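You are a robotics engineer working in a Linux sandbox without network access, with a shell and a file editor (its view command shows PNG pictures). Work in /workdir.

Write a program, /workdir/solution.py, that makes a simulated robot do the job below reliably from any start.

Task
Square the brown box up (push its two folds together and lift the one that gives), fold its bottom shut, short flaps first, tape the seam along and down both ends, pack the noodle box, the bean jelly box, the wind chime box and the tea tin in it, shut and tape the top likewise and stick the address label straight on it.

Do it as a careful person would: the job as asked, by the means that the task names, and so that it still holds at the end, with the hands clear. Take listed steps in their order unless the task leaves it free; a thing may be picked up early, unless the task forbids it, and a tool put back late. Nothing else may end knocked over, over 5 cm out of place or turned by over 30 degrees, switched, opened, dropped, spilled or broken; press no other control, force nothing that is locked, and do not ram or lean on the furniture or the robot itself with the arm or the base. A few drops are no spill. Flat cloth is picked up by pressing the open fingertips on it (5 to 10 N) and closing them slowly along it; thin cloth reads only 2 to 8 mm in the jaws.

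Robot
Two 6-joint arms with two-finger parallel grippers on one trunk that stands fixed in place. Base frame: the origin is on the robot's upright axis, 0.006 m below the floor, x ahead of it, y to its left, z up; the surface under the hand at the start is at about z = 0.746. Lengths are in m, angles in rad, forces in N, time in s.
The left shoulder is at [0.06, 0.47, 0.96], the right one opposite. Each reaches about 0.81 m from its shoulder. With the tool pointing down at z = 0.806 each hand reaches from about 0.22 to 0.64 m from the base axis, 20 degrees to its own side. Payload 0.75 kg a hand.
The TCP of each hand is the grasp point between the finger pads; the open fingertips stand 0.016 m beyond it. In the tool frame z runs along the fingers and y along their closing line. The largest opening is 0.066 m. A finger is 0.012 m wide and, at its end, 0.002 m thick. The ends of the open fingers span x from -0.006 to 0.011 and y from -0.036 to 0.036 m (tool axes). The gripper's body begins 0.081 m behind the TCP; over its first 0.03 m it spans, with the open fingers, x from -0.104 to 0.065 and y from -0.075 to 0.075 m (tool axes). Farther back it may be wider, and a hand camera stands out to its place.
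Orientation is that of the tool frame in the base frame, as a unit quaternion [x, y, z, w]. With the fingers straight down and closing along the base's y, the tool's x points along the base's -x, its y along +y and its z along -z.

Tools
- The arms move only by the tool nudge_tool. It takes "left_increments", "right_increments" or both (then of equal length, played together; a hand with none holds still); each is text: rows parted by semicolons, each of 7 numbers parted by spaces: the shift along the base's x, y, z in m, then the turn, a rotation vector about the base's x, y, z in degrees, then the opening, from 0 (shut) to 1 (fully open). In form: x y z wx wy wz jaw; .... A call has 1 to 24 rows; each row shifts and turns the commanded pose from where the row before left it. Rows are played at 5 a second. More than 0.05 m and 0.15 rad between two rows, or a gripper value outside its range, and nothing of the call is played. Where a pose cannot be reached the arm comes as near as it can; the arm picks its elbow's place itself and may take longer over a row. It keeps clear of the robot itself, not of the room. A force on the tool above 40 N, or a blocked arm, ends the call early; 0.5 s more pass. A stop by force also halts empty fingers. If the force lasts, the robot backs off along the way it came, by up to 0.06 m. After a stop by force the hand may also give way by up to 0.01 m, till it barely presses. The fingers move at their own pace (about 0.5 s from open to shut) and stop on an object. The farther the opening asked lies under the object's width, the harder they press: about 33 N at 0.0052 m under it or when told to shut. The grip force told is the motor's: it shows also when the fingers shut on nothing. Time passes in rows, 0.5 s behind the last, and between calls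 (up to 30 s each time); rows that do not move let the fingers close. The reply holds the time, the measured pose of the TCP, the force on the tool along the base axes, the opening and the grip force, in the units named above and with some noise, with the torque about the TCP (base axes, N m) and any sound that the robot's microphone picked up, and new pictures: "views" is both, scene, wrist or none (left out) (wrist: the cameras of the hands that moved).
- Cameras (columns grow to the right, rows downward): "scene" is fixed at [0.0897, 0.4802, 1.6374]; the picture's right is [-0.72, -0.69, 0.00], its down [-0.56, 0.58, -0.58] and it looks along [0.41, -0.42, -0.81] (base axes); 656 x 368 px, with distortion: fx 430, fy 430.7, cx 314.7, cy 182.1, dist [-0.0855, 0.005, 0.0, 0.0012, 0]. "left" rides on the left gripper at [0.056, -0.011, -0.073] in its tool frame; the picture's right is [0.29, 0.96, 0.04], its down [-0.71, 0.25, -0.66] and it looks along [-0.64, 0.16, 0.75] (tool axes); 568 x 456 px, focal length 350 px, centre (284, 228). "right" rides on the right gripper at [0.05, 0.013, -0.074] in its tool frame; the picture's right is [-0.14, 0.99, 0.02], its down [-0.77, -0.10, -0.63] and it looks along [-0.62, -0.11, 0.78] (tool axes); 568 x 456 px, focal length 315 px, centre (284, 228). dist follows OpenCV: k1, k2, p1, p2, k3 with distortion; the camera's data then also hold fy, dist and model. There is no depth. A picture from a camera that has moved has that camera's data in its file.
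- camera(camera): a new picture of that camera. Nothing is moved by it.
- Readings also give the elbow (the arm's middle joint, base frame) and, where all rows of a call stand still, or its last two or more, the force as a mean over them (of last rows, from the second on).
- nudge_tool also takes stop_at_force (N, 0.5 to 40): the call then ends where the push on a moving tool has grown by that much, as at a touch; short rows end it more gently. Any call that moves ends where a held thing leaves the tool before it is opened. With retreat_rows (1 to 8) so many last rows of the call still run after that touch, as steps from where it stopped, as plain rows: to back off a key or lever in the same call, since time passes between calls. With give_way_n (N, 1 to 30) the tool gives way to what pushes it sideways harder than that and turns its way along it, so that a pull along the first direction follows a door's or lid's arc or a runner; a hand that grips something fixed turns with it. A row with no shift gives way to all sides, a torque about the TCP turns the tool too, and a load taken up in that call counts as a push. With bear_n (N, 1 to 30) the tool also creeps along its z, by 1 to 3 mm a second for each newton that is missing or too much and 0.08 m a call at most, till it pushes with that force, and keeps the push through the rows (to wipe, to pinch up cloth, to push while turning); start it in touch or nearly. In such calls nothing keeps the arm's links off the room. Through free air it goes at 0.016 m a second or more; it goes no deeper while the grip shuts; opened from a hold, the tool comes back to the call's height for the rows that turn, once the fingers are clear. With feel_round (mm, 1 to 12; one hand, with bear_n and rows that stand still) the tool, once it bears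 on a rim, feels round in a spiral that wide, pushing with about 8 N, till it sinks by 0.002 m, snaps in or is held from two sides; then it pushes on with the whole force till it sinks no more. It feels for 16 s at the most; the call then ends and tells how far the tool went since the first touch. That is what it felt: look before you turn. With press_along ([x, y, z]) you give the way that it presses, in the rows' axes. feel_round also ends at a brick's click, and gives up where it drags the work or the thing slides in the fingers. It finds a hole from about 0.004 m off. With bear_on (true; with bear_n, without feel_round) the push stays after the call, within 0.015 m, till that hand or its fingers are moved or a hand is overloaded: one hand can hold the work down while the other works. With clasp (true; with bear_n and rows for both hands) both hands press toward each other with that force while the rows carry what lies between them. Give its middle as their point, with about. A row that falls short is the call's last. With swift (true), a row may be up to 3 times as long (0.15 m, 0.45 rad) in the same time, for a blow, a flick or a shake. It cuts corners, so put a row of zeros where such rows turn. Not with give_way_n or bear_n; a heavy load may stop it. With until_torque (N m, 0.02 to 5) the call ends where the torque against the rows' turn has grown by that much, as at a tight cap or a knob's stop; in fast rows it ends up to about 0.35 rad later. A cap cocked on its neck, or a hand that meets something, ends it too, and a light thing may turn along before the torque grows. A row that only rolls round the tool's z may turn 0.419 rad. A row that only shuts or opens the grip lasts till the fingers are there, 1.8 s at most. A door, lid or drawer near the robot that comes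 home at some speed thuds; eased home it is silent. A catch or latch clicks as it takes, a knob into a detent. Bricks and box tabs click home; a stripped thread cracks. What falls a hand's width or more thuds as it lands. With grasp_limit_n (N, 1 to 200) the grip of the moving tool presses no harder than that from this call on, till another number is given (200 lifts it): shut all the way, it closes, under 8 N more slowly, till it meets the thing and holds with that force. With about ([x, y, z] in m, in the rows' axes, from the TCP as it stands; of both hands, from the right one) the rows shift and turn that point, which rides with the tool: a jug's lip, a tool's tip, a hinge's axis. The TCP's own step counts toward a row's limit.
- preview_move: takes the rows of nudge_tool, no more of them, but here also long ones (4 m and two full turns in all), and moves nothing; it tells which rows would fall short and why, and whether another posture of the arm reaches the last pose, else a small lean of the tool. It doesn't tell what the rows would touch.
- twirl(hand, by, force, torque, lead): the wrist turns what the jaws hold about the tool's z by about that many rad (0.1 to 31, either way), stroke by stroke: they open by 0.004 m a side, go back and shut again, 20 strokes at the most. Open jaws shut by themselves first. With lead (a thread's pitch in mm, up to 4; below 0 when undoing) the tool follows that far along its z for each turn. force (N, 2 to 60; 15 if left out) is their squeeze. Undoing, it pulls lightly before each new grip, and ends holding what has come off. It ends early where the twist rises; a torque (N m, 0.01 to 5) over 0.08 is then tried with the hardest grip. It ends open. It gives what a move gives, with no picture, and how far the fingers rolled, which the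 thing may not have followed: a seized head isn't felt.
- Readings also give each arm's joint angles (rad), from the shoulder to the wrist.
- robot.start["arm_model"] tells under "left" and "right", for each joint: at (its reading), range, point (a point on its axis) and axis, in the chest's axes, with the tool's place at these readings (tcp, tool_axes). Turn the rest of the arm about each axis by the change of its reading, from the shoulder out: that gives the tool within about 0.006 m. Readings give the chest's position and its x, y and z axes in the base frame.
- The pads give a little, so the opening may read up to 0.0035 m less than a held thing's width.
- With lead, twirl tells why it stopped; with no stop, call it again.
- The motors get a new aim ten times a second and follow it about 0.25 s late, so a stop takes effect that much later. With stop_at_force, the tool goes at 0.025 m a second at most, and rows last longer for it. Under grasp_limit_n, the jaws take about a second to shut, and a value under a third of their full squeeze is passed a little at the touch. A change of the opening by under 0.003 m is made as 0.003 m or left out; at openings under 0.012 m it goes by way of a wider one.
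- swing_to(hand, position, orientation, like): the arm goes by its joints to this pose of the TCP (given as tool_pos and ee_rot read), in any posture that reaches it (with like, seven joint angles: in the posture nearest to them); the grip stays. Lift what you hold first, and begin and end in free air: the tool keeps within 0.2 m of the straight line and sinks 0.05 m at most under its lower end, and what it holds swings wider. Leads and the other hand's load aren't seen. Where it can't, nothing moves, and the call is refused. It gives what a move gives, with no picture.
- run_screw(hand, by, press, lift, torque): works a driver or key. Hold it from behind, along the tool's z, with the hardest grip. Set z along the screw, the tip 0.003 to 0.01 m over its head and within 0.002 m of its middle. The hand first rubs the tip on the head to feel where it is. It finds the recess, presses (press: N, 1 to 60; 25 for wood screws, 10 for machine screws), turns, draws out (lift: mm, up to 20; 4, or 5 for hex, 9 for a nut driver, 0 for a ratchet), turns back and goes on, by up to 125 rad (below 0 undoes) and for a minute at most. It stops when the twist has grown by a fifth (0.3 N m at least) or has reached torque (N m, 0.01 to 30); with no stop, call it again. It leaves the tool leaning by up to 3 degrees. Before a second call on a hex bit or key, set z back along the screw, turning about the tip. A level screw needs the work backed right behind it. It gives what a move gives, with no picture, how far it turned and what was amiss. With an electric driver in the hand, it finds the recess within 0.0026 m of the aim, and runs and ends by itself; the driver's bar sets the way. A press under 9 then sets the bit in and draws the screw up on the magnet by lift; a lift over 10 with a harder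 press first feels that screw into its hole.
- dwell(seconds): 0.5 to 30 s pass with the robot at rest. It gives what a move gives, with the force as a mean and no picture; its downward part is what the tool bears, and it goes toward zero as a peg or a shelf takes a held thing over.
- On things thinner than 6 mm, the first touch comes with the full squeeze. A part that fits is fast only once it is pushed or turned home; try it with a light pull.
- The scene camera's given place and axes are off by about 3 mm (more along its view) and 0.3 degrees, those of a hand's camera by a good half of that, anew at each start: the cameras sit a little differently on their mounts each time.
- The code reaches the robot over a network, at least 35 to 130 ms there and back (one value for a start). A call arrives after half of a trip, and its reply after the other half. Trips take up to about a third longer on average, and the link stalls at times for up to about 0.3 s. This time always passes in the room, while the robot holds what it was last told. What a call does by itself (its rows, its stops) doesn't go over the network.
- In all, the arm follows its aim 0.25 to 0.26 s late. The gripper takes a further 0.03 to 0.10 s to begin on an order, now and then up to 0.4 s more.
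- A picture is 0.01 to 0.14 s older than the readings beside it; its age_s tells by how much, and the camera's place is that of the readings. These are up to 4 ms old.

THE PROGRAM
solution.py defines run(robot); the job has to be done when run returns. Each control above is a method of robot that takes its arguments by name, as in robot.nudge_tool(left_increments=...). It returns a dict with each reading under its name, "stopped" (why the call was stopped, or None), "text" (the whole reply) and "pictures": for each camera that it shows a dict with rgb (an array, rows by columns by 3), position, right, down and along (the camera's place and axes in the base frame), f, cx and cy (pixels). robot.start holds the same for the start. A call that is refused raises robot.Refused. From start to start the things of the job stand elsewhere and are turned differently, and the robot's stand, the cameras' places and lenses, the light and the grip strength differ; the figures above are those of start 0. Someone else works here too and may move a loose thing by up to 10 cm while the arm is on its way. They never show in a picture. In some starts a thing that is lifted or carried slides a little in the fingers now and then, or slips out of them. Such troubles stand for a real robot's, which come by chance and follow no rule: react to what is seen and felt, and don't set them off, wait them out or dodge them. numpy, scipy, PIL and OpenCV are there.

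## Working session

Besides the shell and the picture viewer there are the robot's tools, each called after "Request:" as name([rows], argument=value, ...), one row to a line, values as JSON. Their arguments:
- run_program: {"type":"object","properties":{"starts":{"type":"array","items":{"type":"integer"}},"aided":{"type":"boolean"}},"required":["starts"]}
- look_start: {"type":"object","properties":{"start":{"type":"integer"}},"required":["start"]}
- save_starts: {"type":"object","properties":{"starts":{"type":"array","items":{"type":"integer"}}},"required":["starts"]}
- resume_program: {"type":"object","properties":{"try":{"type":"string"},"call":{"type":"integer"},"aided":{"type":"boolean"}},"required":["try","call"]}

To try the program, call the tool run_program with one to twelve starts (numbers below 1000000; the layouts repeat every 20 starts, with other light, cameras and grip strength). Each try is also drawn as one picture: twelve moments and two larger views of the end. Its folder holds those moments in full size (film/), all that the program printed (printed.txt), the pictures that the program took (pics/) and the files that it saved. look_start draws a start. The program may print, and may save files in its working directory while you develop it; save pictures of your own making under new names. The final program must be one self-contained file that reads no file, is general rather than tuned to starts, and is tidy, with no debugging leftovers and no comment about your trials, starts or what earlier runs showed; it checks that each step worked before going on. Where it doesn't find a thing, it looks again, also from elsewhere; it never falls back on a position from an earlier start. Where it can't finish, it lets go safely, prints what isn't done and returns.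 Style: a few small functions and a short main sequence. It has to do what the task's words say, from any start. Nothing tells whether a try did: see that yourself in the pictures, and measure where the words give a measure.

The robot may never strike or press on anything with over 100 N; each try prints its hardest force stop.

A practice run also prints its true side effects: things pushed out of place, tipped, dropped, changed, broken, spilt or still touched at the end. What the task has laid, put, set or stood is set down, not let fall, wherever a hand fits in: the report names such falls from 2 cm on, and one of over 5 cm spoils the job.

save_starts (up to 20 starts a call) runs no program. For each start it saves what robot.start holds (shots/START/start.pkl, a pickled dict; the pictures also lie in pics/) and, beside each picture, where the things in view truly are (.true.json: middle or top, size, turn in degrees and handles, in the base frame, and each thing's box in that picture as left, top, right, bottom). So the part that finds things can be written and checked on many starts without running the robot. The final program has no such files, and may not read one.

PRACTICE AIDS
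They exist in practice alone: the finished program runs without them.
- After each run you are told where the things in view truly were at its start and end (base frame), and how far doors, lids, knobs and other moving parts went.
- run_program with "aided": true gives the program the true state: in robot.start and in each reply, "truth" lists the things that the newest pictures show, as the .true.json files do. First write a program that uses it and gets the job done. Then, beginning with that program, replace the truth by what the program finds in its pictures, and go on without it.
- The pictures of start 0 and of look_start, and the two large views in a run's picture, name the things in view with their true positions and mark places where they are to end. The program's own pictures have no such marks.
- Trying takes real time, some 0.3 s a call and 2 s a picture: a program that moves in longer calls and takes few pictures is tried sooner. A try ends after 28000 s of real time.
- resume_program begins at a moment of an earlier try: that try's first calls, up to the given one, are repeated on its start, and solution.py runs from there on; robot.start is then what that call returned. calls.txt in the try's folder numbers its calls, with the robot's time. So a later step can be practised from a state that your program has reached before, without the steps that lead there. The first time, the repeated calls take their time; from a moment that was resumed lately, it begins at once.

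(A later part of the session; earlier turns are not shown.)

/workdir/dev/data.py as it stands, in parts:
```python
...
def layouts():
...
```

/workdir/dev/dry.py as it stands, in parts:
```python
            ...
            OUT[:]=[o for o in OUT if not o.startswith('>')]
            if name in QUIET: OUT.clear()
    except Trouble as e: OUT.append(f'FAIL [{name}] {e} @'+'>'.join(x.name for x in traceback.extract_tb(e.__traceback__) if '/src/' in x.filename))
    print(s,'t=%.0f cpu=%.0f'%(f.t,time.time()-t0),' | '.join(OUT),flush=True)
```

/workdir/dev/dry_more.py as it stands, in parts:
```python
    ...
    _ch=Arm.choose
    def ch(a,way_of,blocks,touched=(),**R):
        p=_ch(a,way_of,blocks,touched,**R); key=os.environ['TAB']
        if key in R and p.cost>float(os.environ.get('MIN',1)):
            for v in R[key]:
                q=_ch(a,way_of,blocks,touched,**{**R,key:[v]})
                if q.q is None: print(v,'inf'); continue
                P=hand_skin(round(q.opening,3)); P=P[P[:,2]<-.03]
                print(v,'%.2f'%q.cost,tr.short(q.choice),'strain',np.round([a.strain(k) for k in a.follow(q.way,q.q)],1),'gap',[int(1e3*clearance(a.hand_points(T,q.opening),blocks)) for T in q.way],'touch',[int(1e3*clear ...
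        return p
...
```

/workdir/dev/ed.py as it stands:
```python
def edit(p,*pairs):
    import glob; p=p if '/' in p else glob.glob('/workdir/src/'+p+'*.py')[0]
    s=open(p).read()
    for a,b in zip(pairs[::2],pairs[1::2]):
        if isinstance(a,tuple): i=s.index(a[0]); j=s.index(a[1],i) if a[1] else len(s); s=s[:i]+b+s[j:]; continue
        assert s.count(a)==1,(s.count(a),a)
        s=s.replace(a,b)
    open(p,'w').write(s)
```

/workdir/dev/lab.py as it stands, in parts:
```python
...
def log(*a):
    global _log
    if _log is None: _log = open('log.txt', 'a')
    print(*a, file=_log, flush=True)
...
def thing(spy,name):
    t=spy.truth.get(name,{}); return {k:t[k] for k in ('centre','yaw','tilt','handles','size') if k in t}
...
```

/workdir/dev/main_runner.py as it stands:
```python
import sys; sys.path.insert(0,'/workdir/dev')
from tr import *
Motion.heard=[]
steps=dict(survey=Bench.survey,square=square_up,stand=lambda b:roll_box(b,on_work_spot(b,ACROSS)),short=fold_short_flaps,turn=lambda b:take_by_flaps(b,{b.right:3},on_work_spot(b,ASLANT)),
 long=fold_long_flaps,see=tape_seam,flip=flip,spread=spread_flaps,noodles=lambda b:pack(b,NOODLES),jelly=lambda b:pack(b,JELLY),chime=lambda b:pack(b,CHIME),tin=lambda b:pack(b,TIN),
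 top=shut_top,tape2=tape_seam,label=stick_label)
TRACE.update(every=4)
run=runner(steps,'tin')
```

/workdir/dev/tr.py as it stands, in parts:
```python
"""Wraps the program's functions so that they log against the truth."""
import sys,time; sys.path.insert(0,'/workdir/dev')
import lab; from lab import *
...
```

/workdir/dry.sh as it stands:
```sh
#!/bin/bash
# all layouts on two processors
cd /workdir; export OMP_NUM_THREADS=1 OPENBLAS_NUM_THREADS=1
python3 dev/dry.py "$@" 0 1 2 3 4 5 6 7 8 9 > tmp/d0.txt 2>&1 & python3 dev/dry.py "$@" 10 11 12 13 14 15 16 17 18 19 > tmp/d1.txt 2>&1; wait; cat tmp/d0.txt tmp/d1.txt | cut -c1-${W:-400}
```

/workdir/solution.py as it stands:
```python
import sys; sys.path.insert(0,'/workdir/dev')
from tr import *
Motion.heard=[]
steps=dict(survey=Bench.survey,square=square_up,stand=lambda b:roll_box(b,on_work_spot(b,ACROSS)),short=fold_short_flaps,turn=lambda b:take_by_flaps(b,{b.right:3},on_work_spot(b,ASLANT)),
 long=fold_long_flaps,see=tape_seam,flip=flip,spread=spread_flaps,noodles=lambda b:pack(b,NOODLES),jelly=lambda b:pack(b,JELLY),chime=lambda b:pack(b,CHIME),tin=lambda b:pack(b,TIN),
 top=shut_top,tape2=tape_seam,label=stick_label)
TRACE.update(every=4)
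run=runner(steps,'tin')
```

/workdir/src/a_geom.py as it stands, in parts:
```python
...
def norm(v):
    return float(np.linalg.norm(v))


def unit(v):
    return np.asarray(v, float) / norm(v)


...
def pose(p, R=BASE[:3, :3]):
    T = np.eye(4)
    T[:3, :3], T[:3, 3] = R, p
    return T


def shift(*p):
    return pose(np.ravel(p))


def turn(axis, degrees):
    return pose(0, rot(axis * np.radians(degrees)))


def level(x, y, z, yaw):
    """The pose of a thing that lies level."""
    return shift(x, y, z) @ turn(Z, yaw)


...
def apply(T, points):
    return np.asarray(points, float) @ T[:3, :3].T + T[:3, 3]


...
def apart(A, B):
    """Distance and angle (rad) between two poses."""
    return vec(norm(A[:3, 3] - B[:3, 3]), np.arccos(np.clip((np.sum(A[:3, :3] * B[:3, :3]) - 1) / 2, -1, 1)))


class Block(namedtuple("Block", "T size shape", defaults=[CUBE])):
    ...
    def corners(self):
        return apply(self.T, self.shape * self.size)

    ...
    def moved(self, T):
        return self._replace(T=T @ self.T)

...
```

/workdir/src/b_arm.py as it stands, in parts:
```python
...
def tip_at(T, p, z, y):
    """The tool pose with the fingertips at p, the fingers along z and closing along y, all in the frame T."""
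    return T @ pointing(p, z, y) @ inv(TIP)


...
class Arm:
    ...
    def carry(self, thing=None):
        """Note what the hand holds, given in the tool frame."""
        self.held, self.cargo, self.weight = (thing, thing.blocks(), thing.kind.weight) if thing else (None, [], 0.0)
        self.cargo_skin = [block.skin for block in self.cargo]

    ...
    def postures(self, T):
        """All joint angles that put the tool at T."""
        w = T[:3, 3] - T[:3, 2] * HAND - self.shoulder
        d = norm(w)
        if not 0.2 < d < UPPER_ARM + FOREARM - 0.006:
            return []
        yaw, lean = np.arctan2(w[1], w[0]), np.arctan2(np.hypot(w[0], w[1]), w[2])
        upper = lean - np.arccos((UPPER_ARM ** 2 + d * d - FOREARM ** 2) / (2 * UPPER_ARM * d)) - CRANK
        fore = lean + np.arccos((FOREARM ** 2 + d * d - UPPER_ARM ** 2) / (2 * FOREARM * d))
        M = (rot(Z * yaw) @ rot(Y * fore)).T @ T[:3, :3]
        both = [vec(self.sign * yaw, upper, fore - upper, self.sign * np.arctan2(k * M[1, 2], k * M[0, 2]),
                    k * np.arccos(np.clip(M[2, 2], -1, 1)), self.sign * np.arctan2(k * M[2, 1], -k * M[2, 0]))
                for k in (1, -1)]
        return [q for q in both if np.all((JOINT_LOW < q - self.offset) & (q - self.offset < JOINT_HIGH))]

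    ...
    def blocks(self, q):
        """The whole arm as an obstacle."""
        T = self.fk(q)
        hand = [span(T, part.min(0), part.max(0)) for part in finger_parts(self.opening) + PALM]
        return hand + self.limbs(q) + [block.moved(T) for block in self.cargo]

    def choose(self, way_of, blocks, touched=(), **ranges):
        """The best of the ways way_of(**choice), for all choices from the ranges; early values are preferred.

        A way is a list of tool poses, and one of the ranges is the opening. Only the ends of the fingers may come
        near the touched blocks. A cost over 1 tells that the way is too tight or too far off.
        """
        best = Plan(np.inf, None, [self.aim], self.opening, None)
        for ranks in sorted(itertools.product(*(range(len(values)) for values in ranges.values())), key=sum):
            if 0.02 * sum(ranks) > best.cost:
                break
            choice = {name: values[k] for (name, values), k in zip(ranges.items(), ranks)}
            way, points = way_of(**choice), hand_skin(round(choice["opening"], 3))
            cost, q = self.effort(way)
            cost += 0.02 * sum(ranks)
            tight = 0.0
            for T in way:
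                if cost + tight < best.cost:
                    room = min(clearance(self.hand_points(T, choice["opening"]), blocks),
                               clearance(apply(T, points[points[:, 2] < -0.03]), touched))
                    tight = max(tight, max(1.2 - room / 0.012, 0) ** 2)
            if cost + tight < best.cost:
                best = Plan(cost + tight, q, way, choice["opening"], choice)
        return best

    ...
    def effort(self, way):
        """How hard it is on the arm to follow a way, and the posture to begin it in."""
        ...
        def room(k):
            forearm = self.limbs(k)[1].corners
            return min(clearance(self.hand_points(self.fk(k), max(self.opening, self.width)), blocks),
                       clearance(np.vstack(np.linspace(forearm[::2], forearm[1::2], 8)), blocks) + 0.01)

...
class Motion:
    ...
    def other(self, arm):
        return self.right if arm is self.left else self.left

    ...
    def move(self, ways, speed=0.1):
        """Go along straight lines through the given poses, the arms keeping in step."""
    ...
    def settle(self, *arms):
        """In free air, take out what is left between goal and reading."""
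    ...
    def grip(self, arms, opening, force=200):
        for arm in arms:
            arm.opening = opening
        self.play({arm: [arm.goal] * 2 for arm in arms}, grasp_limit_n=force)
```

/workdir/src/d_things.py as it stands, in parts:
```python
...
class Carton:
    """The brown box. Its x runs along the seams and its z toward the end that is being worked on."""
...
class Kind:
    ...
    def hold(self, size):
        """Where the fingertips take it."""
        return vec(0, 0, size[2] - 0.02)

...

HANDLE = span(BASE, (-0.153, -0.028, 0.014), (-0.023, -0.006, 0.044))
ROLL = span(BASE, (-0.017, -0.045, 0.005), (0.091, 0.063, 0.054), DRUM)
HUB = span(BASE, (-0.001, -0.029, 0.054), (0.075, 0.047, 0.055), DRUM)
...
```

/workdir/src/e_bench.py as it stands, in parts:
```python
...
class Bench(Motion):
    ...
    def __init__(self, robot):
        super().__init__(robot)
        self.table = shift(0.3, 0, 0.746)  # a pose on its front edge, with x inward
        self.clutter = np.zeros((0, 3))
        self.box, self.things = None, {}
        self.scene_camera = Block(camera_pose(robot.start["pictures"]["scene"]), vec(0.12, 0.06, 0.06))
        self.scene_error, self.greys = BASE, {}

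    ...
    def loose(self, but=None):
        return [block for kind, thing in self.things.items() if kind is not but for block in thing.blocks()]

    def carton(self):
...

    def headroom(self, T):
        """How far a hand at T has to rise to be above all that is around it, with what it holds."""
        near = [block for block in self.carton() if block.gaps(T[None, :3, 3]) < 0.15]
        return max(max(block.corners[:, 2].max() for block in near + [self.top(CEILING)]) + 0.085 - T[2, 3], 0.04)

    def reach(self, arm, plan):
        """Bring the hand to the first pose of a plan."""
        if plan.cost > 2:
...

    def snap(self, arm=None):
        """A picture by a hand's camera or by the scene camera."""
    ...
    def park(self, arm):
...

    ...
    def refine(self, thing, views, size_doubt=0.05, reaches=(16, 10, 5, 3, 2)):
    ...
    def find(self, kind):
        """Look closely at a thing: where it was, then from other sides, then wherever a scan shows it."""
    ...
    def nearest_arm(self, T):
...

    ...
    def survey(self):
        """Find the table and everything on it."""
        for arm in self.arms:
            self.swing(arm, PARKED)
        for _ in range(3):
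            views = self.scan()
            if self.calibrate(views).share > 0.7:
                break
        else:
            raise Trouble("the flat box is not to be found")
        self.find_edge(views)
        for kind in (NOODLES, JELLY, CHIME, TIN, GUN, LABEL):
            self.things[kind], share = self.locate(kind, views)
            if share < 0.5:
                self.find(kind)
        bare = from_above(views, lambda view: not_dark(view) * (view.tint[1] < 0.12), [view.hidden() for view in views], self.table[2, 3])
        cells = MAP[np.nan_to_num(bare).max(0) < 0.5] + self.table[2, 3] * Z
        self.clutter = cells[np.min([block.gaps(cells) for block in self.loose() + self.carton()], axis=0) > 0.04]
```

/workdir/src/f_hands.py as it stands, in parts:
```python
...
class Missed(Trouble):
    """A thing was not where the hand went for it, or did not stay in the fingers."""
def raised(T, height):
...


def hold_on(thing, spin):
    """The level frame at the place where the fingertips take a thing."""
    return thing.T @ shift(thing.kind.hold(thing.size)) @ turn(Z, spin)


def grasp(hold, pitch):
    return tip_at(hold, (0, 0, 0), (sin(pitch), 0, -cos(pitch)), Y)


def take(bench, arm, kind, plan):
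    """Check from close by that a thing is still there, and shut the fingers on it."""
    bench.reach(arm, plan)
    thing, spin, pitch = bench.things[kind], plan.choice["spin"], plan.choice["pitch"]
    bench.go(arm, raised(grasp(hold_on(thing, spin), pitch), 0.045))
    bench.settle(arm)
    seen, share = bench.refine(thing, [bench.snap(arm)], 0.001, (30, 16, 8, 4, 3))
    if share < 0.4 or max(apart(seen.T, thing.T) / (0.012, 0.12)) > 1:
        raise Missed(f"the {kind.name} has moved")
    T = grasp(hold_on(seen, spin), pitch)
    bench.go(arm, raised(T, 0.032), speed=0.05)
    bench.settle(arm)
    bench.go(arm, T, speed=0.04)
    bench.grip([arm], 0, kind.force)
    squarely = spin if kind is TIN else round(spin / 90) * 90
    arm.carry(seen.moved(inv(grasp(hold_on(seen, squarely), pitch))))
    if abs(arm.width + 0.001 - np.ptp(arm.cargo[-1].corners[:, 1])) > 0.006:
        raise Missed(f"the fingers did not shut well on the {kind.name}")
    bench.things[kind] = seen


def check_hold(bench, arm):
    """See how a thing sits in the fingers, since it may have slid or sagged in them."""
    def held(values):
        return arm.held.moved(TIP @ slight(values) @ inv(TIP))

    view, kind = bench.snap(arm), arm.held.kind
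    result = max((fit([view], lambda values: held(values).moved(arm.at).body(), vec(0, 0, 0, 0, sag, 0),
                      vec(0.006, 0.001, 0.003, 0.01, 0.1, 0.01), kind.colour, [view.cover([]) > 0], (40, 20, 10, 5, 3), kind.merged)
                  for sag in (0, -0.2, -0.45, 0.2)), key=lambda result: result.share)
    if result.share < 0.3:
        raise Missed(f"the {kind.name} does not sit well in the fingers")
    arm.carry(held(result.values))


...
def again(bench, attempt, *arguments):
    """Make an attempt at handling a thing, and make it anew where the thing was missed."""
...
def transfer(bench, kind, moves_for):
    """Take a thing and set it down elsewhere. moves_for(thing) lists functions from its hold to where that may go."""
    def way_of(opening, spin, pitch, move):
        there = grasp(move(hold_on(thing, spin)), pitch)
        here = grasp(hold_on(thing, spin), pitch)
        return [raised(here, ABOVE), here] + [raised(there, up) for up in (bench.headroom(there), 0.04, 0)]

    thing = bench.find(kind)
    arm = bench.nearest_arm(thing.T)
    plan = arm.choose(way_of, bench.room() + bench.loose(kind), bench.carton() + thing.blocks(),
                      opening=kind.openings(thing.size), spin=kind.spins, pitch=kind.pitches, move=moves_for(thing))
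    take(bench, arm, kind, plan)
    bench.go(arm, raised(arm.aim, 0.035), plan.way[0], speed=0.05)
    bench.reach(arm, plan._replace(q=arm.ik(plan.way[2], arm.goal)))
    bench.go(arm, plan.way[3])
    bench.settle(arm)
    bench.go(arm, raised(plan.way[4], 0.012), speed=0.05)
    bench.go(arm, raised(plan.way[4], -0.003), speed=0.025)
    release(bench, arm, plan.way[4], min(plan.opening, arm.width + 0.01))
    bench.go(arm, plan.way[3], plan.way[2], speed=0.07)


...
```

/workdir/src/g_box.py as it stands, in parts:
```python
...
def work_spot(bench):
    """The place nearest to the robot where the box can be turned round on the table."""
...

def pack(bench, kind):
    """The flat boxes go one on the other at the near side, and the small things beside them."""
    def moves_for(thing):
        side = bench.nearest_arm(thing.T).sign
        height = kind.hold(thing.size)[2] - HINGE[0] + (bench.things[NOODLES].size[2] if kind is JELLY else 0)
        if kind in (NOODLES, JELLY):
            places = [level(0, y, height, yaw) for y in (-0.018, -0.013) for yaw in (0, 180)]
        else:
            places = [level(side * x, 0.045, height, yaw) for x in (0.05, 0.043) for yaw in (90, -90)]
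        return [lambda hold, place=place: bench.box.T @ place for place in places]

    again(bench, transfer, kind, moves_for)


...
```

```bash
cd /workdir && cat > tmp/e.py <<'EOF'
import sys; sys.path.insert(0,'/workdir/dev')
from ed import edit
edit('g',("        side = bench.nearest_arm(thing.T).sign","    again(bench, transfer, kind, moves_for)"),'''        side = bench.nearest_arm(thing.T).sign
        floor = -HINGE[0] + (bench.things[NOODLES].size[2] if kind is JELLY else 0)
        spots = {NOODLES: [(0.004, -0.025, 12, 0)], JELLY: [(0.004, -0.025, 6, 0)]}.get(kind, [(side * x, 0.04, 0, 90) for x in (0.05, 0.043)])
        places = [shift(x, y, floor + thing.size[1] / 2 * sin(tilt)) @ turn(X, -tilt) @ turn(Z, yaw + half_turn)
                  for x, y, tilt, yaw in spots for half_turn in (0, 180)]
        return [lambda hold, place=place: bench.box.T @ place @ shift(kind.hold(thing.size)) for place in places]

''')
edit('d',"size[2] - 0.02)","size[2] - 0.018)")
edit('f',"[raised(there, up) for up in (bench.headroom(there), 0.04, 0)]","[raised(shift(inward) @ there, bench.headroom(there)), raised(there, 0.04), there]",
"    plan = arm.choose(way_of, bench.room() + bench.loose(kind)","    inward = 0.02 * unit((arm.shoulder - bench.box.T[:3, 3]) * (1, 1, 0))\n    plan = arm.choose(way_of, bench.room() + bench.loose(kind)")
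edit('e',"+ 0.085 - T[2, 3], 0.04)","+ 0.05 - T[2, 3], 0.04)")
EOF
python3 tmp/e.py; W=900 ./dry.sh spread:tin | sed 's/ q=\[[^]]*\];//g; s/plan //g; s/open=0.0/o/g; s/ d=0.[0-9]*//g; s/t=[0-9]* cpu=//'
```

```text
0 8 [noodles] | left 0.61 o59 spin=0 pitc=20  (card 9@4 strain 0.73@2/5 gap 4@1) | left 0.61 o59 spin=0 pitc=20  (card 9@4 strain 0.85@0/5 gap -0@1) | [jelly] | left 1.73 o59 spin=0 pitc=-10  (card 8@4 strain 1.23@2/5 gap 7@4) | left 1.73 o59 spin=0 pitc=-10  (card 8@4 strain 1.35@0/5 gap -4@4) | [chime] | left 1.18 o66 spin=0 pitc=10  (card 11@4 strain 1.13@2/5 gap 5@1) | left 1.18 o66 spin=0 pitc=10  (card 11@4 strain 1.25@0/5 gap -0@1) | [tin] | HANDS -1 pack:284>again:78>transfer:99>reach:47 30/32 | HANDS -0 pack:284>again:78>transfer:100 0/6 | HANDS 6 pack:284>
1 6 [noodles] | left 1.07 o58 spin=0 pitc=20  (card 9@4 strain 1.02@2/5 gap 4@1) | left 1.07 o58 spin=0 pitc=20  (card 9@4 strain 1.14@0/5 gap -0@1) | [jelly] | left 1.54 o58 spin=0 pitc=20  (card 6@4 strain 1.10@2/5 gap 6@4) | left 1.54 o58 spin=0 pitc=20  (card 6@4 strain 1.22@0/5 gap -4@4) | left 2.29 o63 spin=0 pitc=10  (card 5@4 strain 1.33@2/5 gap 4@1) | FAIL [chime] the left hand has no room or no reach @pack>again>transfer>take>reach
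2 5 left 1.67 o66 spin=0 pitc=30  (card -0@4 strain 0.40@2/5 gap 6@1) | left 1.67 o66 spin=0 pitc=30  (card -0@4 strain 0.52@0/5 gap -0@1) | FAIL [noodles] there is no clear way for the left arm @pack>again>transfer>reach>travel>route
3 5 left 2.19 o66 spin=0 pitc=30  (card -2@1 strain 0.71@2/5 gap 6@1) | FAIL [noodles] the left hand has no room or no reach @pack>again>transfer>take>reach
4 8 [noodles] | left 0.80 o58 spin=0 pitc=20  (card 9@4 strain 0.87@2/5 gap 4@1) | left 0.80 o58 spin=0 pitc=20  (card 9@4 strain 0.99@0/5 gap -0@1) | [jelly] | left 0.92 o53 spin=0 pitc=30  (card 5@4 strain 0.50@2/5 gap 4@1) | left 0.92 o53 spin=0 pitc=30  (card 5@4 strain 0.62@0/5 gap -4@4) | [chime] | left 1.63 o64 spin=0 pitc=10  (card 11@4 strain 1.27@2/5 gap 4@1) | left 1.63 o64 spin=0 pitc=10  (card 11@4 strain 1.39@0/5 gap -0@1) | [tin] | HANDS -1 pack:284>again:78>transfer:99>reach:47 28/29 | HANDS -1 pack:284>again:78>transfer:100 0/6 | HANDS 6 pack:284>ag
5 5 [noodles] | left 1.22 o63 spin=0 pitc=20  (card 8@4 strain 0.80@2/5 gap 4@1) | left 1.22 o63 spin=0 pitc=20  (card 8@4 strain 0.92@0/5 gap -0@1) | left 1.83 o57 spin=0 pitc=30  (card -1@1 strain 0.45@2/5 gap 6@4) | left 1.83 o57 spin=0 pitc=30  (card -1@1 strain 0.57@0/5 gap -4@4) | FAIL [jelly] there is no clear way for the left arm @pack>again>transfer>reach>travel>route
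6 6 left 1.81 o55 spin=0 pitc=30  (card -1@0 strain 0.38@1/5 gap 4@1) | left 1.81 o55 spin=0 pitc=30  (card -1@0 strain 0.44@0/5 gap -0@1) | FAIL [noodles] there is no clear way for the left arm @pack>again>transfer>reach>travel>route
7 8 [noodles] | left 1.64 o63 spin=0 pitc=30  (card -0@4 strain 0.21@4/5 gap 8@1) | left 1.64 o63 spin=0 pitc=30  (card -0@4 strain 0.31@0/5 gap -0@1) | [jelly] | left 0.87 o57 spin=0 pitc=20  (card 6@4 strain 0.75@2/5 gap 6@4) | left 0.87 o57 spin=0 pitc=20  (card 6@4 strain 0.87@0/5 gap -4@4) | [chime] | left 1.02 o62 spin=0 pitc=10  (card 11@4 strain 1.05@2/5 gap 4@1) | left 1.02 o62 spin=0 pitc=10  (card 11@4 strain 1.17@0/5 gap -0@1) | [tin] | HANDS -0 pack:284>again:78>transfer:100 0/6 | HANDS 7 pack:284>again:78>transfer:102 0/3 | HANDS -9 pack:284>again:78>t
8 8 [noodles] | left 0.61 o6 spin=0 pitc=20  (card 9@4 strain 0.74@2/5 gap 4@1) | left 0.61 o6 spin=0 pitc=20  (card 9@4 strain 0.86@0/5 gap -0@1) | [jelly] | left 0.87 o6 spin=0 pitc=20  (card 7@4 strain 0.84@1/5 gap 7@1) | left 0.87 o6 spin=0 pitc=20  (card 7@4 strain 0.96@0/5 gap -4@4) | [chime] | left 1.17 o66 spin=0 pitc=10  (card 11@4 strain 1.14@2/5 gap 4@1) | left 1.17 o66 spin=0 pitc=10  (card 11@4 strain 1.26@0/5 gap -0@1) | [tin] | HANDS -1 pack:284>again:78>transfer:100 0/6 | HANDS 8 pack:284>again:78>transfer:102 0/3 | HANDS 17 pack:284>again:78>transfe
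9 9 [noodles] | left 0.64 o61 spin=0 pitc=20  (card 9@4 strain 0.77@2/5 gap 5@1) | left 0.64 o61 spin=0 pitc=20  (card 9@4 strain 0.89@0/5 gap -0@1) | [jelly] | left 0.84 o54 spin=0 pitc=30  (card 6@4 strain 0.40@2/5 gap 5@1) | left 0.84 o54 spin=0 pitc=30  (card 6@4 strain 0.52@0/5 gap -4@4) | [chime] | left 1.23 o66 spin=0 pitc=10  (card 12@4 strain 1.17@2/5 gap 4@1) | left 1.23 o66 spin=0 pitc=10  (card 12@4 strain 1.29@0/5 gap -0@1) | [tin] | HANDS 12 pack:284>again:78>transfer:99>reach:47 22/24 | HANDS -1 pack:284>again:78>transfer:100 0/6 | HANDS 7 pack:284>ag
10 8 [noodles] | left 0.60 o59 spin=0 pitc=20  (card 9@4 strain 0.73@2/5 gap 4@1) | left 0.60 o59 spin=0 pitc=20  (card 9@4 strain 0.85@0/5 gap -0@1) | [jelly] | left 0.95 o53 spin=0 pitc=30  (card 5@4 strain 0.55@0/5 gap 4@4) | left 0.95 o53 spin=0 pitc=30  (card 5@4 strain 0.53@1/5 gap -4@4) | [chime] | left 1.20 o66 spin=0 pitc=10  (card 11@4 strain 1.13@2/5 gap 5@1) | left 1.20 o66 spin=0 pitc=10  (card 11@4 strain 1.25@0/5 gap -0@1) | [tin] | HANDS -0 pack:284>again:78>transfer:100 0/6 | HANDS 5 pack:284>again:78>transfer:102 0/3 | HANDS 15 pack:284>again:78>tr
11 8 [noodles] | left 0.55 o58 spin=180 pitc=20  (card 9@4 strain 0.66@2/5 gap 4@1) | left 0.55 o58 spin=180 pitc=20  (card 9@4 strain 0.78@0/5 gap -0@1) | [jelly] | left 0.94 o58 spin=180 pitc=20  (card 6@4 strain 0.76@2/5 gap 6@4) | left 0.94 o58 spin=180 pitc=20  (card 6@4 strain 0.88@0/5 gap -4@4) | [chime] | left 1.03 o63 spin=0 pitc=10  (card 11@4 strain 1.06@2/5 gap 4@1) | left 1.03 o63 spin=0 pitc=10  (card 11@4 strain 1.18@0/5 gap -0@1) | [tin] | HANDS -0 pack:284>again:78>transfer:99>reach:47 30/32 | HANDS -0 pack:284>again:78>transfer:100 0/6 | HANDS 6 pa
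12 5 [noodles] | left 1.02 o63 spin=0 pitc=20  (card 6@1 strain 0.84@2/5 gap 7@1) | left 1.02 o63 spin=0 pitc=20  (card 6@1 strain 0.96@0/5 gap -0@1) | left inf | FAIL [jelly] the left hand has no room or no reach @pack>again>transfer>take>reach
13 8 [noodles] | left 0.92 o65 spin=180 pitc=20  (card 6@1 strain 0.79@2/5 gap 7@1) | left 0.92 o65 spin=180 pitc=20  (card 6@1 strain 0.91@0/5 gap -0@1) | [jelly] | left 0.92 o53 spin=180 pitc=30  (card 5@4 strain 0.42@2/5 gap 4@4) | left 0.92 o53 spin=180 pitc=30  (card 5@4 strain 0.54@0/5 gap -4@4) | [chime] | left 1.36 o66 spin=0 pitc=10  (card 11@4 strain 1.19@2/5 gap 5@1) | left 1.36 o66 spin=0 pitc=10  (card 11@4 strain 1.31@0/5 gap -0@1) | [tin] | HANDS -1 pack:284>again:78>transfer:99>reach:47 30/31 | HANDS -1 pack:284>again:78>transfer:100 0/5 | HANDS 4 pa
14 6 [noodles] | left 1.06 o58 spin=180 pitc=20  (card 9@4 strain 0.98@2/5 gap 4@1) | left 1.06 o58 spin=180 pitc=20  (card 9@4 strain 1.10@0/5 gap -0@1) | [jelly] | left 1.10 o52 spin=0 pitc=30  (card 4@4 strain 0.59@2/5 gap 4@4) | left 1.10 o52 spin=0 pitc=30  (card 4@4 strain 0.71@0/5 gap -4@4) | left 2.15 o64 spin=180 pitc=10  (card 5@4 strain 1.29@2/5 gap 4@1) | FAIL [chime] the left hand has no room or no reach @pack>again>transfer>take>reach
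15 8 [noodles] | left 0.65 o62 spin=0 pitc=20  (card 8@4 strain 0.72@2/5 gap 7@1) | left 0.65 o62 spin=0 pitc=20  (card 8@4 strain 0.84@0/5 gap -0@1) | [jelly] | left 1.00 o56 spin=0 pitc=20  (card 7@4 strain 0.82@2/5 gap 6@4) | left 1.00 o56 spin=0 pitc=20  (card 7@4 strain 0.94@0/5 gap -4@4) | [chime] | left 1.21 o61 spin=90 pitc=10  (card 11@4 strain 1.12@2/5 gap 5@1) | left 1.21 o61 spin=90 pitc=10  (card 11@4 strain 1.24@0/5 gap -0@1) | [tin] | HANDS -0 pack:284>again:78>transfer:99>reach:47 30/32 | HANDS -0 pack:284>again:78>transfer:100 0/6 | HANDS 5 pack:284
16 9 [noodles] | left 0.78 o61 spin=0 pitc=20  (card 9@4 strain 0.88@2/5 gap 4@1) | left 0.78 o61 spin=0 pitc=20  (card 9@4 strain 1.00@0/5 gap -0@1) | [jelly] | left 0.83 o55 spin=0 pitc=30  (card 6@4 strain 0.50@2/5 gap 5@1) | left 0.83 o55 spin=0 pitc=30  (card 6@4 strain 0.62@0/5 gap -4@4) | [chime] | left 1.59 o66 spin=0 pitc=10  (card 12@4 strain 1.28@2/5 gap 4@1) | left 1.59 o66 spin=0 pitc=10  (card 12@4 strain 1.40@0/5 gap -0@1) | [tin] | HANDS -1 pack:284>again:78>transfer:100 0/6 | HANDS 6 pack:284>again:78>transfer:102 0/3 | HANDS 16 pack:284>again:78>tr
17 5 [noodles] | left 0.59 o6 spin=0 pitc=20  (card 9@4 strain 0.72@2/5 gap 4@1) | left 0.59 o6 spin=0 pitc=20  (card 9@4 strain 0.84@0/5 gap -0@1) | left inf | FAIL [jelly] the left hand has no room or no reach @pack>again>transfer>take>reach
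18 9 [noodles] | left 1.21 o66 spin=0 pitc=20  (card 6@1 strain 0.97@2/5 gap 6@1) | left 1.21 o66 spin=0 pitc=20  (card 6@1 strain 1.09@0/5 gap -0@1) | [jelly] | left 0.78 o56 spin=0 pitc=30  (card 6@4 strain 0.58@2/5 gap 4@1) | left 0.78 o56 spin=0 pitc=30  (card 6@4 strain 0.70@0/5 gap -4@4) | right 0.99 o66 spin=0 pitc=30  (card 7@4 strain 0.58@2/5 gap 3@1) | right 0.99 o66 spin=0 pitc=30  (card 7@4 strain 0.70@0/5 gap -0@1) | FAIL [chime] there is no clear way for the right arm @pack>again>transfer>reach>travel>route
19 6 [noodles] | left 0.58 o59 spin=180 pitc=20  (card 9@4 strain 0.68@1/5 gap 4@1) | left 0.58 o59 spin=180 pitc=20  (card 9@4 strain 0.78@0/5 gap -0@1) | left 6.08 o59 spin=0 pitc=-30  (card -2@3 strain 0.24@2/5 gap -15@1) | FAIL [jelly] the left hand has no room or no reach @pack>again>transfer>take>reach
```

```bash
cd /workdir && sed -i 's/self.clutter = np.zeros((0, 3))/self.clutter = np.zeros((1, 3))  # places where the table was not seen to be bare/' src/e_bench.py && sed -i 's/except Trouble as e: OUT/except Exception as e: OUT/' dev/dry.py && W=420 MIN=.8 ./dry.sh spread:tin
```

```text
0 10 [jelly]|bring [0.487 0.33 ]|to [0.399 0.258]|[chime]|bring [0.454 0.414]|to [0.46 0.47]|left 1.73 o66 spin=0 pitc=0  (card -1@4 s 0.51@3/5 gap 29@4)
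1 10 [noodles]|left 0.87 o58 spin=0 pitc=20  (card 9@4 s 0.91@3/5 gap 22@1)|[jelly]|left 0.89 o52 spin=0 pitc=20  (card 11@4 s 1.01@3/5 gap 4@4)|[chime]|bring [0.355 0.475]|to [0.46 0.47]|left 2.00 o63 spin=0 pitc=0  (card -1@4 s 0.82@3/5 gap 30@4)
2 12 [noodles]|bring [0.429 0.162]|left 1.09 o63 spin=0 pitc=45  (card 3@1 s 0.00@0/5 gap 7@1)|to [0.46 0.47]|[chime]|bring [0.638 0.335]|to [0.46 0.47]|left 1.58 o66 spin=0 pitc=0  (card 1@4 s 0.69@3/5 gap 28@4)
3 10 [noodles]|bring [0.464 0.127]|left 1.79 o66 spin=0 pitc=20  (card -1@1 s 0.40@4/5 gap 9@1)|to [0.46 0.47]|left 1.24 o61 spin=0 pitc=20  (card 9@4 s 1.10@3/5 )|[chime]|right 0.80 o66 spin=0 pitc=10  (card 8@4 s 0.88@3/5 gap 19@4)|[tin]|left 1.24 o59 spin=0 pitc=0  (card 6@4 s 1.02@0/5 )
4 11 [chime]|bring [0.371 0.489]|to [0.46 0.47]|left 1.80 o64 spin=0 pitc=0  (card -0@4 s 0.68@3/5 gap 29@4)
5 7 [noodles]|left 1.10 o63 spin=0 pitc=20  (card 8@4 s 0.70@3/5 gap 4@1)|bring [0.356 0.148]|left 1.24 o51 spin=0 pitc=45  (card 2@0 s 0.00@0/5 )|FAIL [jelly] there is no clear way for the left arm @again>pack>bring_to_hand>transfer>reach>travel>route
6 19 bring [0.386 0.166]|FAIL [noodles] there is no clear way for the left arm @again>pack>bring_to_hand>transfer>take>reach>travel>route
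7 11 [noodles]|bring [0.359 0.19 ]|left 0.95 o63 spin=180 pitc=45  (card 6@0 s 0.07@1/5 gap 4@4)|to [0.46 0.47]|[chime]|bring [0.297 0.438]|to [0.46 0.47]|left 1.84 o62 spin=0 pitc=0  (card -1@4 s 0.46@3/5 )
8 9 [chime]|bring [0.558 0.337]|to [0.46 0.47]|left 1.82 o66 spin=0 pitc=0  (card -1@4 s 0.53@3/5 gap 29@4)
9 9 [chime]|bring [0.464 0.392]|to [0.46 0.47]|left 1.71 o66 spin=0 pitc=0  (card -1@4 s 0.56@3/5 gap 29@4)
10 9 [chime]|bring [0.426 0.322]|to [0.46 0.47]|left 1.73 o66 spin=0 pitc=0  (card -1@4 s 0.50@3/5 gap 29@4)
11 9 [chime]|bring [0.357 0.429]|to [0.399 0.258]|left 1.68 o63 spin=0 pitc=0  (card -1@4 s 0.46@3/5 gap 30@4)
12 6 [noodles]|left 0.88 o63 spin=0 pitc=20  (card 6@1 s 0.74@3/5 gap 30@1)|bring [0.64  0.262]|left inf|FAIL [jelly]  @again>pack>bring_to_hand>transfer>take>reach
13 9 [noodles]|left 0.81 o65 spin=180 pitc=20  (card 6@1 s 0.69@3/5 )|[chime]|bring [0.406 0.411]|to [0.46 0.47]|left 1.78 o66 spin=0 pitc=0  (card -1@4 s 0.59@3/5 gap 29@4)
14 10 [noodles]|left 0.93 o58 spin=180 pitc=20  (card 9@4 s 0.91@3/5 gap 8@1)|[chime]|bring [0.629 0.416]|to [0.46 0.47]|left 1.95 o64 spin=0 pitc=0  (card -0@4 s 0.81@3/5 )
15 10 [chime]|bring [0.507 0.436]|to [0.46 0.47]|left 1.86 o61 spin=0 pitc=0  (card -1@4 s 0.49@3/5 )
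16 9 [chime]|bring [0.56  0.319]|to [0.46 0.47]|left 1.71 o66 spin=0 pitc=0  (card -0@4 s 0.70@3/5 gap 28@4)
17 6 bring [0.644 0.081]|left inf|FAIL [jelly]  @again>pack>bring_to_hand>transfer>take>reach
18 9 [noodles]|left 1.10 o66 spin=0 pitc=20  (card 6@1 s 0.90@3/5 gap 19@1)|[chime]|right 1.06 o66 spin=0 pitc=30  (card 4@4 s 0.56@3/5 gap 4@4)
19 6 bring [0.222 0.46 ]|left 6.06 o59 spin=0 pitc=-30  ( s 0.15@4/5 gap -15@1)|FAIL [jelly]  @again>pack>bring_to_hand>transfer>take>reach
```

```bash
cd /workdir && cat > tmp/e.py <<'EOF'
import sys; sys.path.insert(0,'/workdir/dev')
from ed import edit
edit('f',("def hold_on(","def check_hold"),'''def hold_on(thing, spin):
    """The level frame at the place where the fingertips take a thing."""
    return thing.T @ shift(thing.kind.hold(thing.size)) @ turn(Z, spin)


def grasp(hold, pitch, roll=0):
    return tip_at(hold @ turn(X, roll), (0, 0, 0), (sin(pitch), 0, -cos(pitch)), Y)


def over(arm, T, height):
    """The pose so high over T; near the end of its reach the hand leans back there."""
    tip = pose((T @ TIP)[:3, 3])
    lean = np.interp(norm(apply(raised(T, height), -HAND * Z) - arm.shoulder), (0.51, 0.58), (0, 16))
    return raised(tip @ turn(unit(np.cross(tip[:3, 3] - arm.shoulder, Z)), lean) @ inv(tip) @ T, height)


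def take(bench, arm, kind, plan):
    """Check from close by that a thing is still there, and shut the fingers on it."""
    if not bench.other(arm).busy:
        bench.park(bench.other(arm))
    bench.reach(arm, plan)
    thing, (spin, pitch, roll) = bench.things[kind], (plan.choice.get(name, 0) for name in ("spin", "pitch", "roll"))
    bench.go(arm, raised(grasp(hold_on(thing, spin), pitch, roll), 0.045))
    bench.settle(arm)
    seen, share = bench.refine(thing, [bench.snap(arm)], 0.001, (30, 16, 8, 4, 3))
    if share < 0.4 or max(apart(seen.T, thing.T) / (0.012, 0.12)) > 1:
        raise Missed(f"the {kind.name} has moved")
    T = grasp(hold_on(seen, spin), pitch, roll)
    bench.go(arm, raised(T, 0.032), speed=0.05)
    bench.settle(arm)
    bench.go(arm, T, speed=0.04)
    bench.grip([arm], 0, kind.force)
    squarely = spin if kind is TIN else round(spin / 90) * 90
    arm.carry(seen.moved(inv(grasp(hold_on(seen, squarely), pitch))))
    if abs(arm.width - np.ptp(arm.cargo[-1].corners[:, 1])) > 0.006:
        raise Missed(f"the fingers did not shut well on the {kind.name}")
    bench.things[kind] = seen


''',("    def way_of(opening, spin, pitch, move):","    kind, arm = thing.kind"),'''    def way_of(opening, spin, pitch, roll, move):
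        here, there = grasp(hold_on(thing, spin), pitch, roll), grasp(move(hold_on(thing, spin)), pitch)
        return [over(arm, here, ABOVE), here, over(arm, there, bench.headroom(there)), raised(there, 0.04), there]

''',"pitch=kind.pitches, move=moves","pitch=kind.pitches, roll=(0, 12, -12), move=moves",
"bench.carton() + bench.loose() + [bench.top()],","bench.carton() + bench.loose() + [bench.top()], (2,),",
"plan._replace(q=arm.ik(plan.way[2], arm.goal), cost=0)","plan._replace(q=arm.effort(plan.way[2:])[1], cost=0)")
edit('b',"def choose(self, way_of, blocks, touched=(), **ranges):","def choose(self, way_of, blocks, touched=(), breaks=(), **ranges):",
"A way is a list of tool poses, and one of the ranges is the opening.","A way is a list of tool poses, with free travel at its breaks; one of the ranges is the opening.",
"            cost, q = self.effort(way)\n            cost += 0.02 * sum(ranks)","            efforts = [self.effort(part) for part in np.split(np.array(way), breaks)]\n            cost, q = max(effort for effort, _ in efforts) + 0.02 * sum(ranks), efforts[0][1]",
"if not 0.2 < d","if not 0.19 < d")
edit('g',"def pack(bench, kind):",'''def lay_out_goods(bench):
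    """While the box is still flat, move the goods that could hardly be got at once it stands open."""
    flat, opened = bench.box, Carton(level(*work_spot(bench), bench.table[2, 3] + TOP, ASLANT), 90, (-38, -50) * 2, (90,) * 4)
    for kind in GOODS:
        bench.box = opened
        _, plan = way_to_move(bench, bench.things[kind], places_in_box(bench, bench.things[kind]))
        bench.box = flat
        if plan.cost > 1.3:
            again(bench, bring_to_hand, kind, opened.blocks())


def pack(bench, kind):''',"bring_to_hand(bench, thing)\n","bring_to_hand(bench, kind, [])\n","plan.cost < 1.3 or last","plan.cost < 1.6 or last")
edit('f',"def bring_to_hand(bench, thing):","def bring_to_hand(bench, kind, reserved):","    shoulder, others = bench.nearest_arm(thing.T).shoulder[:2], obstacles(bench, thing.kind)","    thing = bench.find(kind)\n    shoulder, others = bench.nearest_arm(thing.T).shoulder[:2], obstacles(bench, kind) + reserved")
edit('d',"\nHANDLE = span","GOODS = (NOODLES, JELLY, CHIME, TIN)\n\nHANDLE = span")
edit('e',"(NOODLES, JELLY, CHIME, TIN, GUN, LABEL)","(*GOODS, GUN, LABEL)")
edit('/workdir/dev/tr.py',"def _(old,b,t):\n    log('  bring',t.T[:2,3]); old(b,t); log('  to',b.things[t.kind].T[:2,3])","def _(old,b,k,r):\n    log('  bring',k.name[:9],b.things[k].T[:2,3].round(2)); old(b,k,r); log('  to',b.things[k].T[:2,3].round(2))")
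edit('/workdir/dev/main_runner.py',"square=square_up","lay=lay_out_goods,square=square_up")
edit('/workdir/dev/dry.py',"if name in QUIET: OUT.clear()","if name in QUIET and name!='lay': del OUT[k:]")
EOF
python3 tmp/e.py; cp dev/main_runner.py solution.py; MIN=1.3 TAB=pitch python3 dev/dry.py spread:tin 10 | cut -c1-170 | head -5
```

```text
10 t=4 cpu=0 FAIL [lay] ch() takes from 3 to 4 positional arguments but 5 were given @lay_out_goods>way_to_move
```

```bash
cd /workdir && sed -i 's/def ch(a,way_of,blocks,touched=(),\*\*R)/def ch(a,way_of,blocks,touched=(),br=(),**R)/; s/_ch(a,way_of,blocks,touched,/_ch(a,way_of,blocks,touched,br,/; s/\[a.strain(k) for k in a.follow(q.way,q.q)\]/[min(map(a.strain,a.postures(T))) for T in q.way]/' dev/dry_more.py;  MIN=1.3 TAB=pitch python3 dev/dry.py spread:tin 10 | cut -c1-170 | head -5;  W=420 MIN=.9 ./dry.sh spread:tin
```

```text
0 1.76 open=0.066 spin=0 pitc=0 roll=0  strain [0.  0.  0.3 0.5 0.4] gap [30, 30, 30, 30, 30] touch [30, 30, 30, 21, 0]
10 1.98 open=0.066 spin=0 pitc=10 roll=0  strain [0.  0.  0.3 0.4 0.3] gap [30, 30, 30, 30, 30] touch [30, 29, 30, 12, -1]
-10 1.94 open=0.066 spin=0 pitc=-10 roll=0  strain [0.  0.  0.3 0.4 0.3] gap [30, 30, 30, 30, 30] touch [30, 28, 30, 18, -1]
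20 1.94 open=0.066 spin=0 pitc=20 roll=0  strain [0.  0.  0.3 0.3 0.3] gap [30, 30, 30, 30, 30] touch [30, 25, 30, -1, -1]
-20 1.92 open=0.066 spin=0 pitc=-20 roll=0  strain [0.  0.  0.3 0.3 0.2] gap [30, 30, 30, 30, 30] touch [30, 25, 30, 6, -1]
0 21 [lay]|bring wind chim [0.45 0.41]|to [0.46 0.47]|[chime]|bring wind chim [0.46 0.47]|to [0.46 0.47]|left 1.77 o66 spin=0 pitc=0 roll=0  (card -1@4 s 0.51@3/5 gap 29@4)
1 19 [lay]|bring wind chim [0.36 0.48]|to [0.4 0.4]|[jelly]|left 0.91 o52 spin=0 pitc=20 roll=0  (card 11@4 s 1.01@3/5 gap 4@4)|bring wind chim [0.4 0.4]|to [0.46 0.47]|left 2.04 o63 spin=0 pitc=0 roll=0  (card -1@4 s 0.82@3/5 gap 30@4)|FAIL [chime]  @again>pack>transfer>take>reach
2 19 [lay]|bring noodle bo [0.43 0.16]|to [0.46 0.47]|bring wind chim [0.64 0.34]|to [0.52 0.34]|[chime]|left 1.52 o66 spin=0 pitc=0 roll=0  (card 1@4 s 0.58@3/5 gap 28@4)
3 21 [lay]|bring noodle bo [0.46 0.13]|to [0.46 0.47]|[chime]|right 1.12 o66 spin=0 pitc=20 roll=0  (card 4@4 s 0.75@3/5 gap 12@4)
4 19 [lay]|bring wind chim [0.37 0.49]|to [0.44 0.47]|[chime]|bring wind chim [0.44 0.47]|to [0.46 0.47]|left 1.84 o64 spin=0 pitc=0 roll=0  (card -0@4 s 0.68@3/5 gap 29@4)
5 12 [lay]|bring wind chim [0.32 0.32]|to [0.46 0.47]|left 0.92 o57 spin=0 pitc=30 roll=-12  (card 4@0 s 0.36@3/5 gap 6@4)|FAIL [jelly] there is no clear way for the left arm @again>pack>transfer>reach>travel>route
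6 17 [lay]|bring wind chim [0.49 0.32]|to [0.46 0.47]|[noodles]|left 1.26 o61 spin=0 pitc=20 roll=-12  (card 7@1 s 1.03@1/5 gap 17@1)|bring wind chim [0.46 0.47]|to [0.46 0.47]|left 2.01 o66 spin=0 pitc=10 roll=0  (card -2@4 s 0.48@3/5 )|FAIL [chime]  @again>pack>transfer>take>reach
7 19 [lay]|bring wind chim [0.3  0.44]|to [0.46 0.47]|[chime]|bring wind chim [0.46 0.47]|to [0.46 0.47]|left 1.88 o62 spin=0 pitc=0 roll=0  (card -1@4 s 0.46@3/5 )
8 19 [lay]|bring wind chim [0.56 0.34]|to [0.54 0.47]|[chime]|bring wind chim [0.54 0.47]|to [0.46 0.47]|left 1.86 o66 spin=0 pitc=0 roll=0  (card -1@4 s 0.53@3/5 gap 29@4)
9 19 [lay]|bring wind chim [0.46 0.39]|to [0.46 0.47]|[chime]|bring wind chim [0.46 0.47]|to [0.46 0.47]|left 1.75 o66 spin=0 pitc=0 roll=0  (card -1@4 s 0.56@3/5 gap 29@4)
10 21 [lay]|bring wind chim [0.43 0.32]|to [0.46 0.47]|[chime]|bring wind chim [0.46 0.47]|to [0.46 0.47]|left 1.77 o66 spin=0 pitc=0 roll=0  (card -1@4 s 0.50@3/5 gap 29@4)
11 22 [lay]|bring wind chim [0.36 0.43]|to [0.39 0.47]|[chime]|bring wind chim [0.39 0.47]|to [0.4  0.26]|left 1.70 o63 spin=0 pitc=0 roll=0  (card -1@4 s 0.46@3/5 gap 30@4)
12 20 [lay]|bring wind chim [0.53 0.28]|to [0.46 0.47]|[chime]|bring wind chim [0.46 0.47]|to [0.46 0.47]|left 1.99 o62 spin=0 pitc=0 roll=0  (card -1@4 s 0.64@3/5 )
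13 19 [lay]|bring wind chim [0.41 0.41]|to [0.46 0.47]|[chime]|bring wind chim [0.46 0.47]|to [0.46 0.47]|left 1.82 o66 spin=0 pitc=0 roll=0  (card -1@4 s 0.59@3/5 gap 29@4)
14 19 [lay]|bring wind chim [0.63 0.42]|to [0.46 0.47]|[noodles]|left 0.91 o58 spin=0 pitc=20 roll=-12  (card 9@4 s 0.91@3/5 gap 13@1)|[chime]|bring wind chim [0.46 0.47]|to [0.46 0.47]|left 1.99 o64 spin=0 pitc=0 roll=0  (card -0@4 s 0.81@3/5 )
15 20 [lay]|bring wind chim [0.51 0.44]|to [0.46 0.44]|[chime]|bring wind chim [0.46 0.44]|to [0.46 0.47]|left 1.90 o61 spin=0 pitc=0 roll=0  (card -1@4 s 0.49@3/5 )
16 20 [lay]|bring wind chim [0.56 0.32]|to [0.49 0.47]|[chime]|bring wind chim [0.49 0.47]|to [0.46 0.47]|left 1.75 o66 spin=0 pitc=0 roll=0  (card -0@4 s 0.70@3/5 gap 28@4)
17 2 bring bean jell [0.64 0.08]|left 2.86 o54 spin=180 pitc=45 roll=-12  (card 14@1 s 0.90@1/5 gap -3@1)|FAIL [lay]  @lay_out_goods>again>bring_to_hand>transfer>take>reach
18 20 [chime]|right 1.07 o66 spin=0 pitc=30 roll=0  (card 4@4 s 0.56@3/5 gap 4@4)
19 18 [lay]|bring wind chim [0.3  0.26]|to [0.36 0.28]|[chime]|bring wind chim [0.36 0.28]|to [0.46 0.47]|left 1.75 o66 spin=0 pitc=0 roll=0  (card -1@4 s 0.47@3/5 gap 29@4)
```

```bash
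cd /workdir && cat > tmp/e.py <<'EOF'
import sys; sys.path.insert(0,'/workdir/dev')
from ed import edit
edit('g',"JELLY: (0.004, -0.025, 0, 8)}.get(thing.kind, (side * 0.047, 0.04, 90, 3 - 3 * side))",
"JELLY: (0.004, -0.025, 0, 8), CHIME: (side * 0.033, 0.04, 90, 3 - 3 * side),\n                       TIN: (side * 0.052, 0.04, 90, 3 - 3 * side)}[thing.kind]")
edit('d',"(0, 10, -10, 20, -20, 30, -30, 45, 60)","(0, 10, -10, 20, -20, 15, 25, 30, -30, 38, 45, 52, 60)")
EOF
python3 tmp/e.py;  MIN=2.5 TAB=pitch python3 dev/dry.py lay 17 | cut -c1-170 | tail -5; python3 - <<'EOF'
import sys; sys.path.insert(0,'/workdir/dev')
from data import *
for s,T in layouts():
    if s in(17,12): print(s,{n:(np.round(t['centre'][:2],3).tolist(),t['yaw']) for n,t in T.items() if 'brown' not in n})
EOF
```

```text
38 3.29 open=0.054 spin=180 pitc=38 roll=-12  strain [0.5 1.  0.2 0.2 0.5] gap [30, -3, 30, 30, 30] touch [-1, -3, 30, 23, -1]
45 2.84 open=0.054 spin=180 pitc=45 roll=-12  strain [0.5 0.9 0.  0.7 1. ] gap [30, -2, 30, 30, 30] touch [-1, -2, 30, 8, -1]
52 2.35 open=0.054 spin=180 pitc=52 roll=-12  strain [0.4 0.8 0.2 0.8 0.8] gap [30, -1, 30, 30, 30] touch [-1, -1, 30, -1, -1]
60 4.02 open=0.06 spin=180 pitc=60 roll=-12  strain [0.4 0.9 0.5 0.3 0.1] gap [30, -1, 30, 30, 30] touch [-1, -7, 30, -1, -1]
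17 t=39 cpu=9 [lay] | bring bean jell [0.64 0.08] | to [0.51 0.47]
12 {'noodle box': ([0.437, 0.189], 100.0), 'bean jelly box': ([0.64, 0.262], 151.0), 'wind chime box': ([0.527, 0.284], 172.0), 'tea tin': ([0.294, -0.281], -68.0), 'address label': ([0.639, 0.099], -77.0)}
17 {'noodle box': ([0.587, 0.335], -83.0), 'bean jelly box': ([0.644, 0.081], 93.0), 'wind chime box': ([0.384, 0.363], -61.0), 'tea tin': ([0.397, -0.217], 1.0), 'address label': ([0.623, 0.207], -97.0), 'red tape gun': ([0.541, -0.457], 28.0), 'magazine bundle': ([0.609, 0.471], -89.0), 'label feeder': ([0.649, 0.204], -97.0), 'recycling crate': ([0.566, -0.662], -96.0)}
```

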